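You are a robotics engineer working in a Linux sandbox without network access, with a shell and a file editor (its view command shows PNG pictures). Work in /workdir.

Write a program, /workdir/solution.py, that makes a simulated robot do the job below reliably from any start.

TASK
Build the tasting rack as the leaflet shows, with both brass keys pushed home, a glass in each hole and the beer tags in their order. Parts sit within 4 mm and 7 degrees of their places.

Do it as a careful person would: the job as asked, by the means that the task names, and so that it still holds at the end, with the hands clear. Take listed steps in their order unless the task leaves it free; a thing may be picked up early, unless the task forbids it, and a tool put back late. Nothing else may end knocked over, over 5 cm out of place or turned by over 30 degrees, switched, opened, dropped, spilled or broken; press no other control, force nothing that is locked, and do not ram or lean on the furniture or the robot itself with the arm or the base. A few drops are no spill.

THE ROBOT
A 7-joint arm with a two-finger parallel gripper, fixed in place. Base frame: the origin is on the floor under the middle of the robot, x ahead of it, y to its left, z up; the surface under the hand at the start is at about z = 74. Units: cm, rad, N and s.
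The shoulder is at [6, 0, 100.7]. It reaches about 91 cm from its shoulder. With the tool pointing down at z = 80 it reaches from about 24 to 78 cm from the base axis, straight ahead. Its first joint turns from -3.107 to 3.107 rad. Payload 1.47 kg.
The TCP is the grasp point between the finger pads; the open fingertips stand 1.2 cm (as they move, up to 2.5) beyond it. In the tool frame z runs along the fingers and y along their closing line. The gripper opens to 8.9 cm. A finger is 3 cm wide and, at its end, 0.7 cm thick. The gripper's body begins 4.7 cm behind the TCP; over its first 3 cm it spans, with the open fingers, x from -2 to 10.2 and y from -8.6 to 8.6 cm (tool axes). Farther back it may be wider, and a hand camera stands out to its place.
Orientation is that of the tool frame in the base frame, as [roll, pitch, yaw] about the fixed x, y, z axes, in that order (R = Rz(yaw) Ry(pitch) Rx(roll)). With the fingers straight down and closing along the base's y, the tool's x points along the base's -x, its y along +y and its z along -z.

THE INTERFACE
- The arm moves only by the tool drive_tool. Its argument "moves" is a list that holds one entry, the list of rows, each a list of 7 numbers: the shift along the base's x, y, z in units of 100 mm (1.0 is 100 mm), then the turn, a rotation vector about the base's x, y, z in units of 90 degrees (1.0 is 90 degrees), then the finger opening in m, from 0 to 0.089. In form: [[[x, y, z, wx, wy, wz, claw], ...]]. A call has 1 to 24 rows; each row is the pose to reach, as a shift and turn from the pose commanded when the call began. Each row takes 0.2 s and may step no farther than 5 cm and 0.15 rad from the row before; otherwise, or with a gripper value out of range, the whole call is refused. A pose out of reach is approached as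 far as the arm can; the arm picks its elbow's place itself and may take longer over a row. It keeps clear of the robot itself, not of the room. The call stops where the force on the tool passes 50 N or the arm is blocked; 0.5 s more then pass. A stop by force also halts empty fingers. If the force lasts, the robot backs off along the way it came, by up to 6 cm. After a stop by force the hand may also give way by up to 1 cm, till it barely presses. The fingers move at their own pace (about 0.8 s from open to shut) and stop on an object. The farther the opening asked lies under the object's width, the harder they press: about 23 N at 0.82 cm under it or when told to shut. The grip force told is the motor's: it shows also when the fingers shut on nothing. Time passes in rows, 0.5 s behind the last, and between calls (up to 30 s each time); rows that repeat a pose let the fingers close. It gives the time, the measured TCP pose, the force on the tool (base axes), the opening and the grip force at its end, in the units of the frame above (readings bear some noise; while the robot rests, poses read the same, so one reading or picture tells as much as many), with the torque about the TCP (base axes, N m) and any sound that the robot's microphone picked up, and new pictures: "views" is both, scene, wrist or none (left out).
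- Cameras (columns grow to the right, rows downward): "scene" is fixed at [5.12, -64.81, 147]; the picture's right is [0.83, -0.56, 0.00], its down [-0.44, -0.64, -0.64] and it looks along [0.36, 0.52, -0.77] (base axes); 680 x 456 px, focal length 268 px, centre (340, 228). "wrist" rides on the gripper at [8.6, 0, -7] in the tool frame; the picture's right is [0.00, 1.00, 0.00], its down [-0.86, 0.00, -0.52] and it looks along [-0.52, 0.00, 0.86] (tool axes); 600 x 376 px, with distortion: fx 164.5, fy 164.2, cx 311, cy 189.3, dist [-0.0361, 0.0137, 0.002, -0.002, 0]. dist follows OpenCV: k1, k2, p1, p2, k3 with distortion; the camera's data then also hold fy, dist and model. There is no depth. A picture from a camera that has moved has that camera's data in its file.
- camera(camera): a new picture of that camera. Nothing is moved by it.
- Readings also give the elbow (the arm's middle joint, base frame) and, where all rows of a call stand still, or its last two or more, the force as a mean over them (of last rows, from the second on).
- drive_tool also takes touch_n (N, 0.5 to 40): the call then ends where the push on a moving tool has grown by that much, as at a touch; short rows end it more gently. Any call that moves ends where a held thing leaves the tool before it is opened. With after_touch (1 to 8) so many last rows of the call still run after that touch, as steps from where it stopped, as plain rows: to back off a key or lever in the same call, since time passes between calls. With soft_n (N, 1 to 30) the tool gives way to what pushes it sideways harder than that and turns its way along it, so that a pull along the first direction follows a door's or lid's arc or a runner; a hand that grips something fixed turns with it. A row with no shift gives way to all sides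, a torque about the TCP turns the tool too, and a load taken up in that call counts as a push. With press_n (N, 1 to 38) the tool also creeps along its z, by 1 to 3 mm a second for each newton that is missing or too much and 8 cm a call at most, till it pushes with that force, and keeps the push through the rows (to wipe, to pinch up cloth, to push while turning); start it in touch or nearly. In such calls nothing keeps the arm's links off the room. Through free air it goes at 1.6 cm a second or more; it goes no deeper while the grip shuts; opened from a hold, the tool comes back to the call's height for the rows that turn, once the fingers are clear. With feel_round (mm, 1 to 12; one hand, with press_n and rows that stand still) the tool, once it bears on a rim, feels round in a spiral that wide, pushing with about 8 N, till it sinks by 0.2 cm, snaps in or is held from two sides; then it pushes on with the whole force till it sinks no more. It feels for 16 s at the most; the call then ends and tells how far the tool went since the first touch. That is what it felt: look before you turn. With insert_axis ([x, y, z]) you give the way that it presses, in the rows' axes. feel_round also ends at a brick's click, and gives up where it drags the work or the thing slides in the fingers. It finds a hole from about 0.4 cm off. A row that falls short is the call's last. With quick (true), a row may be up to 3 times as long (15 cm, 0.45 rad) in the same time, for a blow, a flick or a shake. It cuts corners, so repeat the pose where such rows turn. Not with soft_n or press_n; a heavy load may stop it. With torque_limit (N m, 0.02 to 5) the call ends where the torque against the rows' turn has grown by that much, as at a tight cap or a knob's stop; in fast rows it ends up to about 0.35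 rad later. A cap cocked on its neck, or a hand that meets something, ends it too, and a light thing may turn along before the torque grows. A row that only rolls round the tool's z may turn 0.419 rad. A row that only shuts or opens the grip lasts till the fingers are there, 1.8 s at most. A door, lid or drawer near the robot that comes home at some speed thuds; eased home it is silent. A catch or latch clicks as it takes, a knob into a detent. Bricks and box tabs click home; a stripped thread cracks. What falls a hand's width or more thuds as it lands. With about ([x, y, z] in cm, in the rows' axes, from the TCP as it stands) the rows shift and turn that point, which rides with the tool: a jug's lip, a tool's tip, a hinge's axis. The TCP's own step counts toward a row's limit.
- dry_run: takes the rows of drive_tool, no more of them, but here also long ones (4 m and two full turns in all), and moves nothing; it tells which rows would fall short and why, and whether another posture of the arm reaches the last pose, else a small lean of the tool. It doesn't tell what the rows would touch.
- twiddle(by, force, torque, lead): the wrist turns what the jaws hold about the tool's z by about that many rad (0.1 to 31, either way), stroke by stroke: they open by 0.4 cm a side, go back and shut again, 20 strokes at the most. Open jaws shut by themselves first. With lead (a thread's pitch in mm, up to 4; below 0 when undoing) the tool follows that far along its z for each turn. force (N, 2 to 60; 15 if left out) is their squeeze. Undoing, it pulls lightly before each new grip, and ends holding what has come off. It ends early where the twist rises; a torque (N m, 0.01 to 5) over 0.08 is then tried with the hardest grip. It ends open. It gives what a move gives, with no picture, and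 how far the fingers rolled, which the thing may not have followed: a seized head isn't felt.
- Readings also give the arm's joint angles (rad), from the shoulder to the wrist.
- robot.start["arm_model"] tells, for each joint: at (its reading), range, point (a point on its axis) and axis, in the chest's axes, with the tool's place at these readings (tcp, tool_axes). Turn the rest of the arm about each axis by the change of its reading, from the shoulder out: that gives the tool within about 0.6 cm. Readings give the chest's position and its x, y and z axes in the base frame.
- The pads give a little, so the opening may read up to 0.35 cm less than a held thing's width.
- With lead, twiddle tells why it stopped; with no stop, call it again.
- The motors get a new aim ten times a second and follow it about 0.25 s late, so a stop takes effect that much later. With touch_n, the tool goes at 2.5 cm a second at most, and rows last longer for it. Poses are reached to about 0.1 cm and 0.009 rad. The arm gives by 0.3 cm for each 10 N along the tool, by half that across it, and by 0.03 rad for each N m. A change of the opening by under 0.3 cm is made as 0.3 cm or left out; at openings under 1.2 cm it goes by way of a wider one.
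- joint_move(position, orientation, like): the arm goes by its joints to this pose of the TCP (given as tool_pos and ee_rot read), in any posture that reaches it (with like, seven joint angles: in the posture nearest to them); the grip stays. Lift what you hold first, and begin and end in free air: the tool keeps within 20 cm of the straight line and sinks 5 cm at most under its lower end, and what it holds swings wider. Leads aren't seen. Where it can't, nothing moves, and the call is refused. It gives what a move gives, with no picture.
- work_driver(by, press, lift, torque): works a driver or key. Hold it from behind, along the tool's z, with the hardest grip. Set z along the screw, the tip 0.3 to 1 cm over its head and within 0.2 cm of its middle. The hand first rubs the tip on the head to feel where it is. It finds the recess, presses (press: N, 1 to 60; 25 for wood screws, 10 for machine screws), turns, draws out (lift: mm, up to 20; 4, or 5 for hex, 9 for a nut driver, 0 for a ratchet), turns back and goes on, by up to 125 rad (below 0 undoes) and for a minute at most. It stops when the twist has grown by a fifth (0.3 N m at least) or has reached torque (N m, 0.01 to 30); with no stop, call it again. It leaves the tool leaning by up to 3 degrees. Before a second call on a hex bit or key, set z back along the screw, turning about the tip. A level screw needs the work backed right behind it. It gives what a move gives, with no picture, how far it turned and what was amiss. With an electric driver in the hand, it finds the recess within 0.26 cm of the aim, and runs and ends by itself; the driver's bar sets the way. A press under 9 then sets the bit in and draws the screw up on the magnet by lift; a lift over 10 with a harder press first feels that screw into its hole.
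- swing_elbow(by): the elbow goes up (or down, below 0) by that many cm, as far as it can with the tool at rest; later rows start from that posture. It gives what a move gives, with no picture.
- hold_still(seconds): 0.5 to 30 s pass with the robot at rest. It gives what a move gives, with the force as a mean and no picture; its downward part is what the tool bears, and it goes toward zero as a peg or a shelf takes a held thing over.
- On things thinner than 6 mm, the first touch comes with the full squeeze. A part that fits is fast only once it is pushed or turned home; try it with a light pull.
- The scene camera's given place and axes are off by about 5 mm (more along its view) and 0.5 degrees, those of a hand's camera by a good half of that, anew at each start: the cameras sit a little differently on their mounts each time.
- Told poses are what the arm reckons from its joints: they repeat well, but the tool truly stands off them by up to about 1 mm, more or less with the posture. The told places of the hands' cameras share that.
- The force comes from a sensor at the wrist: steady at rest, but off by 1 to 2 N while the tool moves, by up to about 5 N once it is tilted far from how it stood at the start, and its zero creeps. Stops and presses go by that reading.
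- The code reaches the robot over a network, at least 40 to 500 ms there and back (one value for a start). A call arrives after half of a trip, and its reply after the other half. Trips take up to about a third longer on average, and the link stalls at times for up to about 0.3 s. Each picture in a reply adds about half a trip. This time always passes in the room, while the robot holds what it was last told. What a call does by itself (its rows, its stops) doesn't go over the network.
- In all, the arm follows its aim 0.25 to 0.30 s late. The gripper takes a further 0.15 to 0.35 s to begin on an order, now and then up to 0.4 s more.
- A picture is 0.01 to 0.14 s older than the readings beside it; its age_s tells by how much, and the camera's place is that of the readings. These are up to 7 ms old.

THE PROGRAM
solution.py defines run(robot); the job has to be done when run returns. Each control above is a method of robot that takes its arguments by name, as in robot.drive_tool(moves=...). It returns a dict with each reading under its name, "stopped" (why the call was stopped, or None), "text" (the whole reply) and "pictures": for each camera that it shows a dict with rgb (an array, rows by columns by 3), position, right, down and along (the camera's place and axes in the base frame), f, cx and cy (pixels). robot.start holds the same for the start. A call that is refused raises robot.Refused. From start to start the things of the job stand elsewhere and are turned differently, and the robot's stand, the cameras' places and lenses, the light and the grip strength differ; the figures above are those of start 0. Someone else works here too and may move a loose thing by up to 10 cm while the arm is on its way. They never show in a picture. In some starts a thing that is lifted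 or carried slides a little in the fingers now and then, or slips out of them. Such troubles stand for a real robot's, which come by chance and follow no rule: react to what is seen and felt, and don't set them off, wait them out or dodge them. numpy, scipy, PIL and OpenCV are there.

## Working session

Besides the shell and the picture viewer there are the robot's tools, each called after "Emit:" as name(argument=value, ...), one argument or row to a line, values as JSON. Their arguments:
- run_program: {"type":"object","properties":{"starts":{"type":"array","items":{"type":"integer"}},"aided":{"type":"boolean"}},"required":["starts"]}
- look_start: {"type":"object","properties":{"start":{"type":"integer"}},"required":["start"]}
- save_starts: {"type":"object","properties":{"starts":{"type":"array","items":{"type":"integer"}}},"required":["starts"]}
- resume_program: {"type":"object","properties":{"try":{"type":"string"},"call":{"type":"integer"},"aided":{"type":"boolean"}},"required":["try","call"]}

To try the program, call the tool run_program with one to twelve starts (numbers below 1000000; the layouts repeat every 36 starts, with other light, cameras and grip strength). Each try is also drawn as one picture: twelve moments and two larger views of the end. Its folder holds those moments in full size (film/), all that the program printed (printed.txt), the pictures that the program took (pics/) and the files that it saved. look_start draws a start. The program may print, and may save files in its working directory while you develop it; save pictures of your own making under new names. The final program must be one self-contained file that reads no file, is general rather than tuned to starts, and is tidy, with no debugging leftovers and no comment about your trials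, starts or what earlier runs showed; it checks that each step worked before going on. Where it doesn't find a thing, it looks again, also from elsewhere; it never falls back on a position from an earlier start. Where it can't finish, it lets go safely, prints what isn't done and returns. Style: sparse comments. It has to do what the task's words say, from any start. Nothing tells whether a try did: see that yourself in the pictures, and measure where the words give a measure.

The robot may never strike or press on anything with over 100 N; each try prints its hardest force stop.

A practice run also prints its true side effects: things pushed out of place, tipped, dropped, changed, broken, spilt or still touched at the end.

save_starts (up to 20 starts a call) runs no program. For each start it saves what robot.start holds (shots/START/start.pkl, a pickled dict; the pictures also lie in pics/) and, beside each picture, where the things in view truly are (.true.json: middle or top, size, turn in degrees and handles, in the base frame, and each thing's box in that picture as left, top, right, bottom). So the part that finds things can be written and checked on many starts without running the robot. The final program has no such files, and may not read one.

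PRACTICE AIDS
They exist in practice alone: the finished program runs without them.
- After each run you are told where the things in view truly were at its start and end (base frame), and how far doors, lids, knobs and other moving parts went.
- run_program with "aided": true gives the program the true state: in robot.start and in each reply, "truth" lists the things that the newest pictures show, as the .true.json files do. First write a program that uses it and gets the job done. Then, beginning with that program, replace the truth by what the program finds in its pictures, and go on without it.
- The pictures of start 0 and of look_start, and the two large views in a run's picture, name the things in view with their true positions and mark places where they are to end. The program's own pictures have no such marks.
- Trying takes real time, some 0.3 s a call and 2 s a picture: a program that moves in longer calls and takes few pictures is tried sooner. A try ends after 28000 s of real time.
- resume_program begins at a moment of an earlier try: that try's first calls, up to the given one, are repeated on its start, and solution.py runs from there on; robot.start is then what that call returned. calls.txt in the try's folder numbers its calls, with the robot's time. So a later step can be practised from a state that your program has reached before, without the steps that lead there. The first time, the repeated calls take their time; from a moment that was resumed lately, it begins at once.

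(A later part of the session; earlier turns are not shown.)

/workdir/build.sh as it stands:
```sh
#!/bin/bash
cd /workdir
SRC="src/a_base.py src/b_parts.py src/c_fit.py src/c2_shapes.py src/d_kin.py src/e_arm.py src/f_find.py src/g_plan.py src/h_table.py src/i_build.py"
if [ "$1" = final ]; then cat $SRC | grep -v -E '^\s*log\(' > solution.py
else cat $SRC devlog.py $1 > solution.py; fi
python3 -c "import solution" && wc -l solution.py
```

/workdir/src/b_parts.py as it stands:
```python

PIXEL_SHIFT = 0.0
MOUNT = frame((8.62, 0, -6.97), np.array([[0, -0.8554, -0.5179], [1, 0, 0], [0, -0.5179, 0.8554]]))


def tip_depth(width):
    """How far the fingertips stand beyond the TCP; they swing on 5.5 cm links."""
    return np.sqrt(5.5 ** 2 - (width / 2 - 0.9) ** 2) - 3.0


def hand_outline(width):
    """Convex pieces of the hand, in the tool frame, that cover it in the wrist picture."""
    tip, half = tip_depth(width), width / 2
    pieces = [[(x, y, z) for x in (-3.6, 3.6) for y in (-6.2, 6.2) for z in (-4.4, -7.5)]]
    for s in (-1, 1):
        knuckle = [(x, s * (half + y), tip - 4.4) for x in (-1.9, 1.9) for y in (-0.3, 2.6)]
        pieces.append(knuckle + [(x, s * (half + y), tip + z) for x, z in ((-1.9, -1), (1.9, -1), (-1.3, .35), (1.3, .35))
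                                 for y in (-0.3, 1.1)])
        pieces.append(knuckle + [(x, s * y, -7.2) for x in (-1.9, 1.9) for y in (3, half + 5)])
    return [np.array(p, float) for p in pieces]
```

```bash
cd /workdir && cat devlog.py dev.py tab.py t12.py
```

```text
class Logged:
    def __init__(self, robot):
        import time
        self.r, self.start, self.Refused, self.log, self.n = robot, robot.start, robot.Refused, [], 0
        self.f = open("log.pkl", "wb")
        self.put("start", {}, robot.start, 0)

    def put(self, name, kw, out, dt):
        import pickle
        pickle.dump((self.n, name, kw, out, dt), self.f)
        self.f.flush()

    def __getattr__(self, name):
        import time
        def call(**kw):
            t = time.time()
            out = getattr(self.r, name)(**kw)
            self.n += 1
            self.put(name, kw, out, time.time() - t)
            return out
        return call


LOG = {}


def log(*a):
    if "f" not in LOG:
        LOG["f"] = open("notes.txt", "w")
    with np.printoptions(precision=3, suppress=True, linewidth=200):
        print(LOG["robot"].n if "robot" in LOG else 0, *[round(x, 3) if isinstance(x, float) else x for x in a], file=LOG["f"], flush=True)


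_run = run


def run(robot):
    robot = Logged(robot); LOG["robot"] = robot
    _run(robot)
import json,pickle,glob,os,sys
for _f in ('a_base','b_parts','c_fit','c2_shapes','d_kin','e_arm','f_find','g_plan','h_table','i_build'):
    exec(open(f'/workdir/src/{_f}.py').read())
def loadpic(path):
    c=json.load(open(path+'.json')); c['rgb']=cv2.imread(path+'.png')[:,:,::-1].copy(); return c
def draw(fit,zoom=3,crop=True,only=None):
    ims={}
    for s,idx,uv,n,off,w in fit.detail:
        if id(s.view) not in ims:
            im=s.view.rgb[:,:,::-1].astype(np.uint8).copy()
            cs,_=cv2.findContours(1-s.view.free,cv2.RETR_LIST,cv2.CHAIN_APPROX_NONE); cv2.drawContours(im,cs,-1,(255,0,255),1)
            ims[id(s.view)]=[cv2.resize(im,None,fx=zoom,fy=zoom,interpolation=cv2.INTER_CUBIC),[]]
        im,pts=ims[id(s.view)]
        for p,o,ww in zip(uv,off,w):
            q=(p+.5)*zoom-.5; pts.append(q)
            cv2.circle(im,tuple(np.round(q*16).astype(int)),12,(0,255,0) if abs(o)<.7 and ww>.1 else (0,0,255),-1,cv2.LINE_AA,4)
    out=[]
    for im,pts in ims.values():
        if crop:
            lo=np.maximum(np.min(pts,0)-15*zoom,0).astype(int); hi=(np.max(pts,0)+15*zoom).astype(int); im=im[lo[1]:hi[1],lo[0]:hi[0]]
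        out.append(im)
    return out
def sheet(ims,path='v/a.png',W=1900):
    rows=[];cur=[];w=0
    for im in ims:
        im=im[:,:W]
        if w+im.shape[1]>W: rows.append(cur);cur=[];w=0
        cur.append(im);w+=im.shape[1]
    rows.append(cur)
    R=[]
    for r in rows:
        h=max(i.shape[0] for i in r); x=np.hstack([np.pad(i,((0,h-i.shape[0]),(0,0),(0,0))) for i in r]); R.append(x)
    W=max(x.shape[1] for x in R)
    cv2.imwrite('/workdir/'+path,np.vstack([np.pad(x,((0,0),(0,W-x.shape[1]),(0,0))) for x in R]))
np.set_printoptions(precision=3,suppress=True,linewidth=170)
def readlog(d):
    out=[]
    with open(glob.glob(f'/workdir/runs/{d}*/log.pkl')[0],'rb') as f:
        while True:
            try: out.append(pickle.load(f))
            except Exception: return out
def tool_of(o): return frame(o['tool_pos'],Rotation.from_euler('xyz',o['ee_rot']).as_matrix())
def readlog(d):
    out=[]
    p=f'/workdir/runs/{d}/log.pkl'
    if not os.path.exists(p): p=sorted(glob.glob(f'/workdir/runs/{d}*/log.pkl'))[0]
    with open(p,'rb') as f:
        while True:
            try: out.append(pickle.load(f))
            except Exception: return out
def pics_of(L,cam='wrist'): return {n:o['pictures'][cam] for n,name,kw,o,dt in L if isinstance(o,dict) and cam in (o.get('pictures') or {})}
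def bgr(p,z=1,box=None):
    im=np.array(p['rgb'] if isinstance(p,dict) else p.rgb)[:,:,::-1].astype(np.uint8)
    if box: im=im[box[1]:box[3],box[0]:box[2]]
    return cv2.resize(im,None,fx=z,fy=z,interpolation=cv2.INTER_CUBIC)
def label(im,t):
    im=im.copy(); cv2.putText(im,str(t),(4,16),0,.55,(0,0,255),2); return im
def dimfit(items,x0,spread,reaches=(4,3,2,1.5,1.5,1.2)):
    """items: (view, shape_fn(x), place(x), solids(x), masked)"""
    x=np.array(x0,float); x0=x.copy(); prior=1/np.array(spread,float)**2
    for reach in reaches:
        J,r,w,det=[],[],[],[]; cache={}
        def sh(fn,k):
            if (fn,k) not in cache: cache[fn,k]=fn(x+(np.eye(len(x))[k]*1e-5 if k>=0 else 0))
            return cache[fn,k]
        for v,fn,pl,so,ma in items:
            s=sh(fn,-1); T=pl(x); idx,uv,n=visible_edges(v,s,T,so(x),ma)
            if not len(idx): continue
            off,con=seek_edges(v,uv,n,reach); jac=np.zeros((len(idx),len(x)))
            for k in range(len(x)):
                s2=sh(fn,k)
                if len(s2.P)!=len(s.P): s2=s
                jac[:,k]=((v.pixels(apply(pl(x+np.eye(len(x))[k]*1e-5),s2.P[idx]))-uv)*n).sum(1)/1e-5
            J.append(jac); r.append(off); w.append(np.clip((con-.5)/2,0,1)); det.append((Sight(v,s,None),idx,uv,n,off,w[-1]))
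        J,r,w=np.vstack(J),np.concatenate(r),np.concatenate(w); dx=np.zeros(len(x))
        for sc in np.geomspace(reach,max(.35,reach/5),6):
            W=w/(1+((r-J@dx)/sc)**2)**2; H=(J.T*W)@J+np.diag(prior); dx=np.linalg.solve(H,(J.T*W)@r-prior*(x-x0))
        x=x+dx
    class F: pass
    f=F(); f.x=x; f.detail=det; f.error=np.sqrt(np.diag(np.linalg.inv(H))); f.share=((np.abs(r-J@dx)<.7)&(w>.1)).mean(); return f
def calib(V,Tp,Td):
    mk=lambda v,T,o:(lambda x: inv(v.told@nudge(x[:6]))@T@flat(x[o],x[o+1],x[6],x[o+2]))
    S=[Sight(v,PADDLE,mk(v,Tp,7)) for v in V]+[Sight(v,DECK,mk(v,Td,10)) for v in V]
    f=Fit(S,[.3]*3+[.008]*3+[.05]+[1,1,.1]*2,reaches=(5,4,3,2,1.5,1.5))
    for v in V: v.pose=v.told@nudge(f.x[:6])
    return f
def tr(L,name): return [t for t in L[0][3]['truth'] if t['name']==name]
def tpose(t,z,dx=0): return flat(t['centre'][0],t['centre'][1],z,np.radians(t['yaw']))@frame((dx,0,0))
def survey(s):
    L=readlog(f'008_start{s}'); V=[View(p,8.89) for p in pics_of(L).values()]
    from tab import truth
    T=truth(s)
    for t in L[0][3]['truth']:
        if not any(np.allclose(t['centre'],u['centre'],atol=.15) for u in T.get(t['name'],[])): T.setdefault(t['name'],[]).append(t)
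    calib(V,tpose(T['flight paddle'][0],76.1,-3.3),tpose(T['glass deck'][0],75.2))
    return L,V,T
def cached():
    D=pickle.load(open('/workdir/survey.pkl','rb')); out={}
    base=pics_of(readlog('008_start0'))[2]
    for s,(V,T) in D.items():
        W=[]
        for rgb,told,pose in V:
            v=View(dict(base,rgb=rgb),8.89); v.told,v.pose=told,pose; W.append(v)
        t0=table_tint(W[1:3])
        for v in W: v.tint=tints(v.rgb)-t0
        out[s]=(W,T)
    return out
def log(*a): pass
import json,pickle,numpy as np
def truth(s):
    T={}; seen=set()
    for c in ('scene','wrist'):
        for t in json.load(open(f'shots/{s}/pics/000_{c}.true.json'))['things']:
            k=(t['name'],tuple(t['centre']))
            if k in seen: continue
            seen.add(k); T.setdefault(t['name'],[]).append(t)
    return T
if __name__=='__main__':
  for s in range(36):
    d=pickle.load(open(f'shots/{s}/start.pkl','rb'))
    T=truth(s)
    f=lambda t:'(%.0f,%.0f|%.0f)'%(t['centre'][0],t['centre'][1],t['yaw'])
    r=lambda t:np.hypot(t['centre'][0]-6,t['centre'][1])
    g=np.array([t['centre'][:2] for t in T['flight glass']]); 
    dg=min(np.linalg.norm(g[i]-g[j]) for i in range(len(g)) for j in range(i))
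    dk=min(np.linalg.norm(a-np.array(k['centre'][:2])) for a in g for k in T['brass key'])
    tags=[n for n in T if 'tag' in n]; l=np.array(T['rack leg'][0]['centre'][:2]); y=np.radians(T['rack leg'][0]['yaw']); ax=np.array([-np.sin(y),np.cos(y)])
    order=''.join(n[:2] for n in sorted(tags,key=lambda n:np.array(T[n][0]['centre'][:2])@ax))
    print(s,'pad',f(T['flight paddle'][0]),'deck',f(T['glass deck'][0]),'leg',*[f(t) for t in T['rack leg']],'key',*[f(t) for t in T['brass key']],'rmax glass %.0f key %.0f leg %.0f tag %.0f'%(max(map(r,T['flight glass'])),max(map(r,T['brass key'])),max(map(r,T['rack leg'])),max(r(T[n][0]) for n in tags)),'dg %.1f dk %.1f'%(dg,dk),order,len(g),T['flight paddle'][0]['size'],T['flight paddle'][0]['foot_top_z'][0])
exec(open('dev.py').read())
from tab import truth
import time
class R: pass
def leaf(s,t,r,V):
    f=f'v/leaf{s}.npy'
    if os.path.exists(f): return np.load(f)
    if os.path.exists(f'runs/008_start{s}'):
        W=cached()[s][0][1:6]
    else:
        w=View(r.start['pictures']['wrist'],8.9); w.tint=tints(w.rgb)-table_tint([w]); W=V+[w]
    plan=Plan(TABLE+.3,.5); c=plan.match(plan.mean(W,lambda t:is_white(t)-is_table(t)),leaflet_pattern,degrees(-180,0,2),8)
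    ok=t.choose(t.leaflet,W,[p@LEAFLET_LEAN for _,p in c if norm((p-t.paddle.pose)[:3,3])<26]); print(s,'leaflet',ok)
    np.save(f,t.leaflet.pose); return t.leaflet.pose
def world(s):
    r=R(); r.start=pickle.load(open(f'shots/{s}/start.pkl','rb')); b=Builder(r); t=b.table; T=truth(s)
    if not all(k in T for k in ('flight paddle','glass deck','rack leg')): return None
    t.paddle.pose=tpose(T['flight paddle'][0],76.1,-3.3); t.deck.pose=tpose(T['glass deck'][0],75.2)
    lg=T['rack leg']; B=tpose(dict(centre=np.mean([x['centre'] for x in lg],0),yaw=lg[0]['yaw']),75.6,4); t.block.pose=B
    for p,h in zip(t.legs+t.tags,[(-4,-5,0),(-4,5,0)]+[(3.05,4.2*(k-2),-1.1) for k in (3,0,4,1,2)]): p.pose,p.base=B@frame(h),t.block
    for p,k in zip(t.keys,T['brass key']): p.pose=tpose(k,74)
    for p,k in zip(t.glasses,T['flight glass']): p.pose=tpose(k,74)
    V=[View(r.start['pictures']['scene'])]; V[0].tint=tints(V[0].rgb)-table_tint(V)
    t.leaflet.pose=leaf(s,t,r,V)
    plan=Plan(TABLE,1.); t.bare=plan,(plan.mean(V,is_table)>.6).astype(np.uint8)
    return b
def dry(b):
    t=b.table; out=[]; b.arm.aim=b.lookout(0,45,100,0)
    def go(T,w):
        pts=hand_points(w)
        if t.held: pts=np.vstack([pts,apply(b.in_hand,t.held.shape.skin)])
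        if b.planner.route(b.arm.aim,T,Cloud(pts),Obstacles(t.others())) is None: out.append('NOWAY')
        b.arm.aim=T
    def pick(g):
        g.thing.pose=g.thing.pose@g.pick_turn; T=g.thing.pose@g.tool; go(T@frame(-Z*HOVER),g.hold.open); b.arm.aim=shifted(T,2*Z); t.held=g.thing; b.in_hand=inv(g.tool); b.grip=g
        l=norm(b.planner.split(T)[4:])
        if l>.01 or g.merit<.6: out.append('%s l%.2f m%.1f'%(g.thing.name[:4],l,g.merit))
    def put(pose,e):
        T=pose@b.grip.tool; go(shifted(T,Z*e),b.grip.hold.width); t.held.pose=pose; t.held=None; b.arm.aim=T@frame(-Z*HOVER)
    def ins(place):
        th=t.held; put(t.paddle.pose@place@frame(X*2.6*(th.shape is KEY)),ENTRY.get(th.shape,0)+1.5); th.pose=t.paddle.pose@place; th.base=t.paddle
    b.pick=pick; b.insert=b.insert_key=ins; b.set_down=lambda p:(out.append('fetch'),put(p,2)); b.survey=lambda:None; b.persist=lambda f,*a:f(*a); b.travel=lambda *a:None; b.look=lambda:None
    try: b.build()
    except Trouble as e: out.append('TROUBLE '+str(e))
    return out
if __name__=='__main__':
  for s in map(int,sys.argv[1:]):
    b=world(s); t0=time.time()
    if b is None or any(x.pose is None for x in b.table.all): print(s,'incomplete'); continue
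    L=inv(b.table.paddle.pose)@b.table.leaflet.pose
    print(s,'leaf %.0f,%.0f'%tuple(L[:2,3]),dry(b),'%.0fs'%(time.time()-t0),flush=True)
```

```bash
cd /workdir && ./build.sh && (OMP_NUM_THREADS=1 nohup python3 t12.py $(seq 0 35) > v/t12.txt 2>&1 &) ; sleep 2; echo started
```

```text
1356 solution.py
started
```

Emit:
run_program(
  starts=[0,1,4,9],
  aided=true,
)

```text
start 0: the program ran to its end; ended at 444 s after 233 calls; force stops 0; side effects: none; picture: runs/010_start0/film.png
truly, at the start (base frame, cm): flight paddle middle [46.3, 2.3, 75.1], turned -88.0 degrees; rack leg middle [45.8, 49.1, 78.9], turned -113.0 degrees; brass key middle [58.2, -7.0, 74.9], turned 56.0 degrees; rack leg middle [55.0, 45.2, 78.9], turned -113.0 degrees; brass key middle [35.6, -21.8, 74.9], turned 105.0 degrees; glass deck middle [30.3, 11.6, 74.6], turned -91.0 degrees; flight glass middle [46.2, -38.6, 78.8], turned -157.0 degrees; pilsner tag middle [51.6, 39.0, 76.6], turned -113.0 degrees; flight glass middle [26.7, -28.9, 78.8], turned 7.0 degrees; wheat tag middle [40.0, 43.9, 76.6], turned -113.0 degrees; flight glass middle [48.3, -28.6, 78.8], turned -18.0 degrees; pale ale tag middle [55.4, 37.4, 76.6], turned -113.0 degrees; flight glass middle [69.9, -29.8, 78.8], turned -89.0 degrees; amber tag middle [43.8, 42.3, 76.6], turned -113.0 degrees; flight glass middle [61.2, -25.0, 78.8], turned 139.0 degrees; stout tag middle [47.7, 40.7, 76.6], turned -113.0 degrees
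truly, at the end (base frame, cm): flight paddle middle [46.4, 2.2, 75.0], turned -88.0 degrees; rack leg middle [48.9, -11.8, 79.4], turned -88.0 degrees; brass key middle [47.6, 23.5, 82.0], turned 92.0 degrees; rack leg middle [47.6, 23.0, 79.4], turned -88.0 degrees; brass key middle [48.8, -12.0, 82.0], turned -88.0 degrees; glass deck middle [48.3, 5.6, 80.5], turned -88.0 degrees; flight glass middle [48.2, 5.6, 80.9], turned -35.0 degrees; pilsner tag middle [41.4, 17.8, 77.0], turned -87.0 degrees; flight glass middle [48.7, -6.8, 80.9], turned -6.0 degrees; wheat tag middle [41.6, 11.6, 77.0], turned -88.0 degrees; flight glass middle [48.5, -0.5, 80.9], turned -60.0 degrees; pale ale tag middle [41.9, 5.4, 77.0], turned -88.0 degrees; flight glass middle [47.9, 18.0, 80.9], turned 3.0 degrees; amber tag middle [42.1, -0.9, 77.0], turned 92.0 degrees; flight glass middle [48.1, 11.9, 80.9], turned -114.0 degrees; stout tag middle [42.3, -7.1, 77.0], turned 92.0 degrees

start 1: the program ran to its end; ended at 44 s after 20 calls; force stops 0; side effects: none; picture: runs/010_start1/film.png
truly, at the start (base frame, cm): flight paddle middle [62.9, -8.5, 75.1], turned -85.0 degrees; rack leg middle [54.4, 32.3, 78.9], turned -105.0 degrees; brass key middle [49.9, -47.2, 74.9], turned 15.0 degrees; rack leg middle [64.0, 29.8, 78.9], turned -105.0 degrees; brass key middle [40.6, -39.3, 74.9], turned -6.0 degrees; glass deck middle [49.4, -4.9, 74.6], turned -89.0 degrees; flight glass middle [48.0, -30.2, 78.8], turned -52.0 degrees; pilsner tag middle [61.4, 23.2, 76.6], turned -105.0 degrees; flight glass middle [58.4, -42.8, 78.8], turned 36.0 degrees; wheat tag middle [49.3, 26.5, 76.6], turned -105.0 degrees; flight glass middle [49.7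, -38.9, 78.8], turned 26.0 degrees; pale ale tag middle [65.5, 22.1, 76.6], turned -105.0 degrees; flight glass middle [79.5, -32.8, 78.8], turned 54.0 degrees; amber tag middle [53.3, 25.4, 76.6], turned -105.0 degrees; flight glass middle [42.9, -51.0, 78.8], turned 73.0 degrees; stout tag middle [57.4, 24.3, 76.6], turned -105.0 degrees
truly, at the end (base frame, cm): flight paddle middle [62.9, -8.5, 75.1], turned -85.0 degrees; rack leg middle [54.4, 32.3, 78.9], turned -105.0 degrees; brass key middle [49.9, -47.2, 74.9], turned 15.0 degrees; rack leg middle [64.0, 29.8, 78.9], turned -105.0 degrees; brass key middle [40.6, -39.3, 74.9], turned -6.0 degrees; glass deck middle [49.4, -4.9, 74.6], turned -89.0 degrees; flight glass middle [48.0, -30.2, 78.8], turned -52.0 degrees; pilsner tag middle [61.4, 23.2, 76.6], turned -105.0 degrees; flight glass middle [58.4, -42.8, 78.8], turned 36.0 degrees; flight glass middle [49.7, -38.9, 78.8], turned 26.0 degrees; pale ale tag middle [65.5, 22.1, 76.6], turned -105.0 degrees; flight glass middle [79.5, -32.8, 78.8], turned 54.0 degrees; flight glass middle [42.9, -51.0, 78.8], turned 73.0 degrees
Not done: not found: paddle, deck, leaflet

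start 4: the program ran to its end; ended at 132 s after 65 calls; force stops 0; side effects: flight key1 is still touched; picture: runs/010_start4/film.png
truly, at the start (base frame, cm): flight paddle middle [56.3, 34.6, 75.1], turned -41.0 degrees; rack leg middle [25.5, 58.4, 78.9], turned -41.0 degrees; brass key middle [43.4, 16.4, 74.9], turned -111.0 degrees; rack leg middle [32.0, 66.0, 78.9], turned -41.0 degrees; brass key middle [55.4, 1.1, 74.9], turned 7.0 degrees; glass deck middle [43.4, 26.0, 74.6], turned -45.0 degrees; flight glass middle [70.0, -2.4, 78.8], turned 118.0 degrees; pilsner tag middle [36.8, 60.8, 76.6], turned -41.0 degrees; flight glass middle [86.5, -0.3, 78.8], turned 80.0 degrees; wheat tag middle [28.5, 51.2, 76.6], turned -41.0 degrees; flight glass middle [65.8, 4.9, 78.8], turned 132.0 degrees; pale ale tag middle [39.5, 64.0, 76.6], turned -41.0 degrees; flight glass middle [86.4, 21.3, 78.8], turned 79.0 degrees; amber tag middle [31.3, 54.4, 76.6], turned -41.0 degrees; flight glass middle [75.5, 11.2, 78.8], turned 78.0 degrees; stout tag middle [34.0, 57.6, 76.6], turned -41.0 degrees
truly, at the end (base frame, cm): flight paddle middle [56.3, 34.6, 75.1], turned -41.0 degrees; brass key middle [43.4, 16.4, 74.9], turned -111.0 degrees; rack leg middle [42.1, 49.8, 79.4], turned -41.0 degrees; brass key middle [39.9, 51.8, 83.6], turned 139.0 degrees; glass deck middle [55.2, 38.3, 80.5], turned -41.0 degrees; pilsner tag middle [36.8, 60.8, 76.6], turned -41.0 degrees; flight glass middle [86.5, -0.3, 78.8], turned 80.0 degrees; wheat tag middle [28.5, 51.2, 76.6], turned -41.0 degrees; flight glass middle [65.8, 4.9, 78.8], turned 132.0 degrees; pale ale tag middle [39.5, 64.0, 76.6], turned -41.0 degrees; flight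 glass middle [86.4, 21.3, 78.8], turned 79.0 degrees; amber tag middle [31.3, 54.4, 76.6], turned -41.0 degrees; stout tag middle [34.0, 57.6, 76.6], turned -41.0 degrees; slotted block middle [31.7, 59.6, 74.8], turned -41.0 degrees; leaflet middle [74.0, 49.2, 87.3], turned -48.0 degrees
Not done: still holding

start 9: the program ran to its end; ended at 44 s after 20 calls; force stops 0; side effects: none; picture: runs/010_start9/film.png
truly, at the start (base frame, cm): flight paddle middle [50.8, 35.9, 75.1], turned -43.0 degrees; rack leg middle [15.5, 60.4, 78.9], turned -43.0 degrees; brass key middle [39.8, 30.4, 74.9], turned -175.0 degrees; rack leg middle [22.4, 67.7, 78.9], turned -43.0 degrees; brass key middle [68.7, 32.4, 74.9], turned 126.0 degrees; glass deck middle [21.8, 32.6, 74.6], turned -37.0 degrees; flight glass middle [57.1, -2.7, 78.8], turned -45.0 degrees; pilsner tag middle [26.9, 62.3, 76.6], turned -43.0 degrees; flight glass middle [73.6, 12.1, 78.8], turned -92.0 degrees; wheat tag middle [18.3, 53.1, 76.6], turned -43.0 degrees; flight glass middle [73.5, -7.3, 78.8], turned 45.0 degrees; pale ale tag middle [29.8, 65.4, 76.6], turned -43.0 degrees; flight glass middle [58.8, 7.0, 78.8], turned 121.0 degrees; amber tag middle [21.1, 56.2, 76.6], turned -43.0 degrees; flight glass middle [66.4, 1.5, 78.8], turned 126.0 degrees; stout tag middle [24.0, 59.3, 76.6], turned -43.0 degrees
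truly, at the end (base frame, cm): flight paddle middle [50.8, 35.9, 75.1], turned -43.0 degrees; rack leg middle [15.5, 60.4, 78.9], turned -43.0 degrees; brass key middle [39.8, 30.4, 74.9], turned -175.0 degrees; rack leg middle [22.4, 67.7, 78.9], turned -43.0 degrees; brass key middle [68.7, 32.4, 74.9], turned 126.0 degrees; glass deck middle [21.8, 32.6, 74.6], turned -37.0 degrees; flight glass middle [57.1, -2.7, 78.8], turned -45.0 degrees; pilsner tag middle [26.9, 62.3, 76.6], turned -43.0 degrees; flight glass middle [73.6, 12.1, 78.8], turned -92.0 degrees; wheat tag middle [18.3, 53.1, 76.6], turned -43.0 degrees; flight glass middle [73.5, -7.3, 78.8], turned 45.0 degrees; pale ale tag middle [29.8, 65.4, 76.6], turned -43.0 degrees; flight glass middle [58.8, 7.0, 78.8], turned 121.0 degrees; amber tag middle [21.1, 56.2, 76.6], turned -43.0 degrees; flight glass middle [66.4, 1.5, 78.8], turned 126.0 degrees; stout tag middle [24.0, 59.3, 76.6], turned -43.0 degrees
Not done: not found: paddle
```

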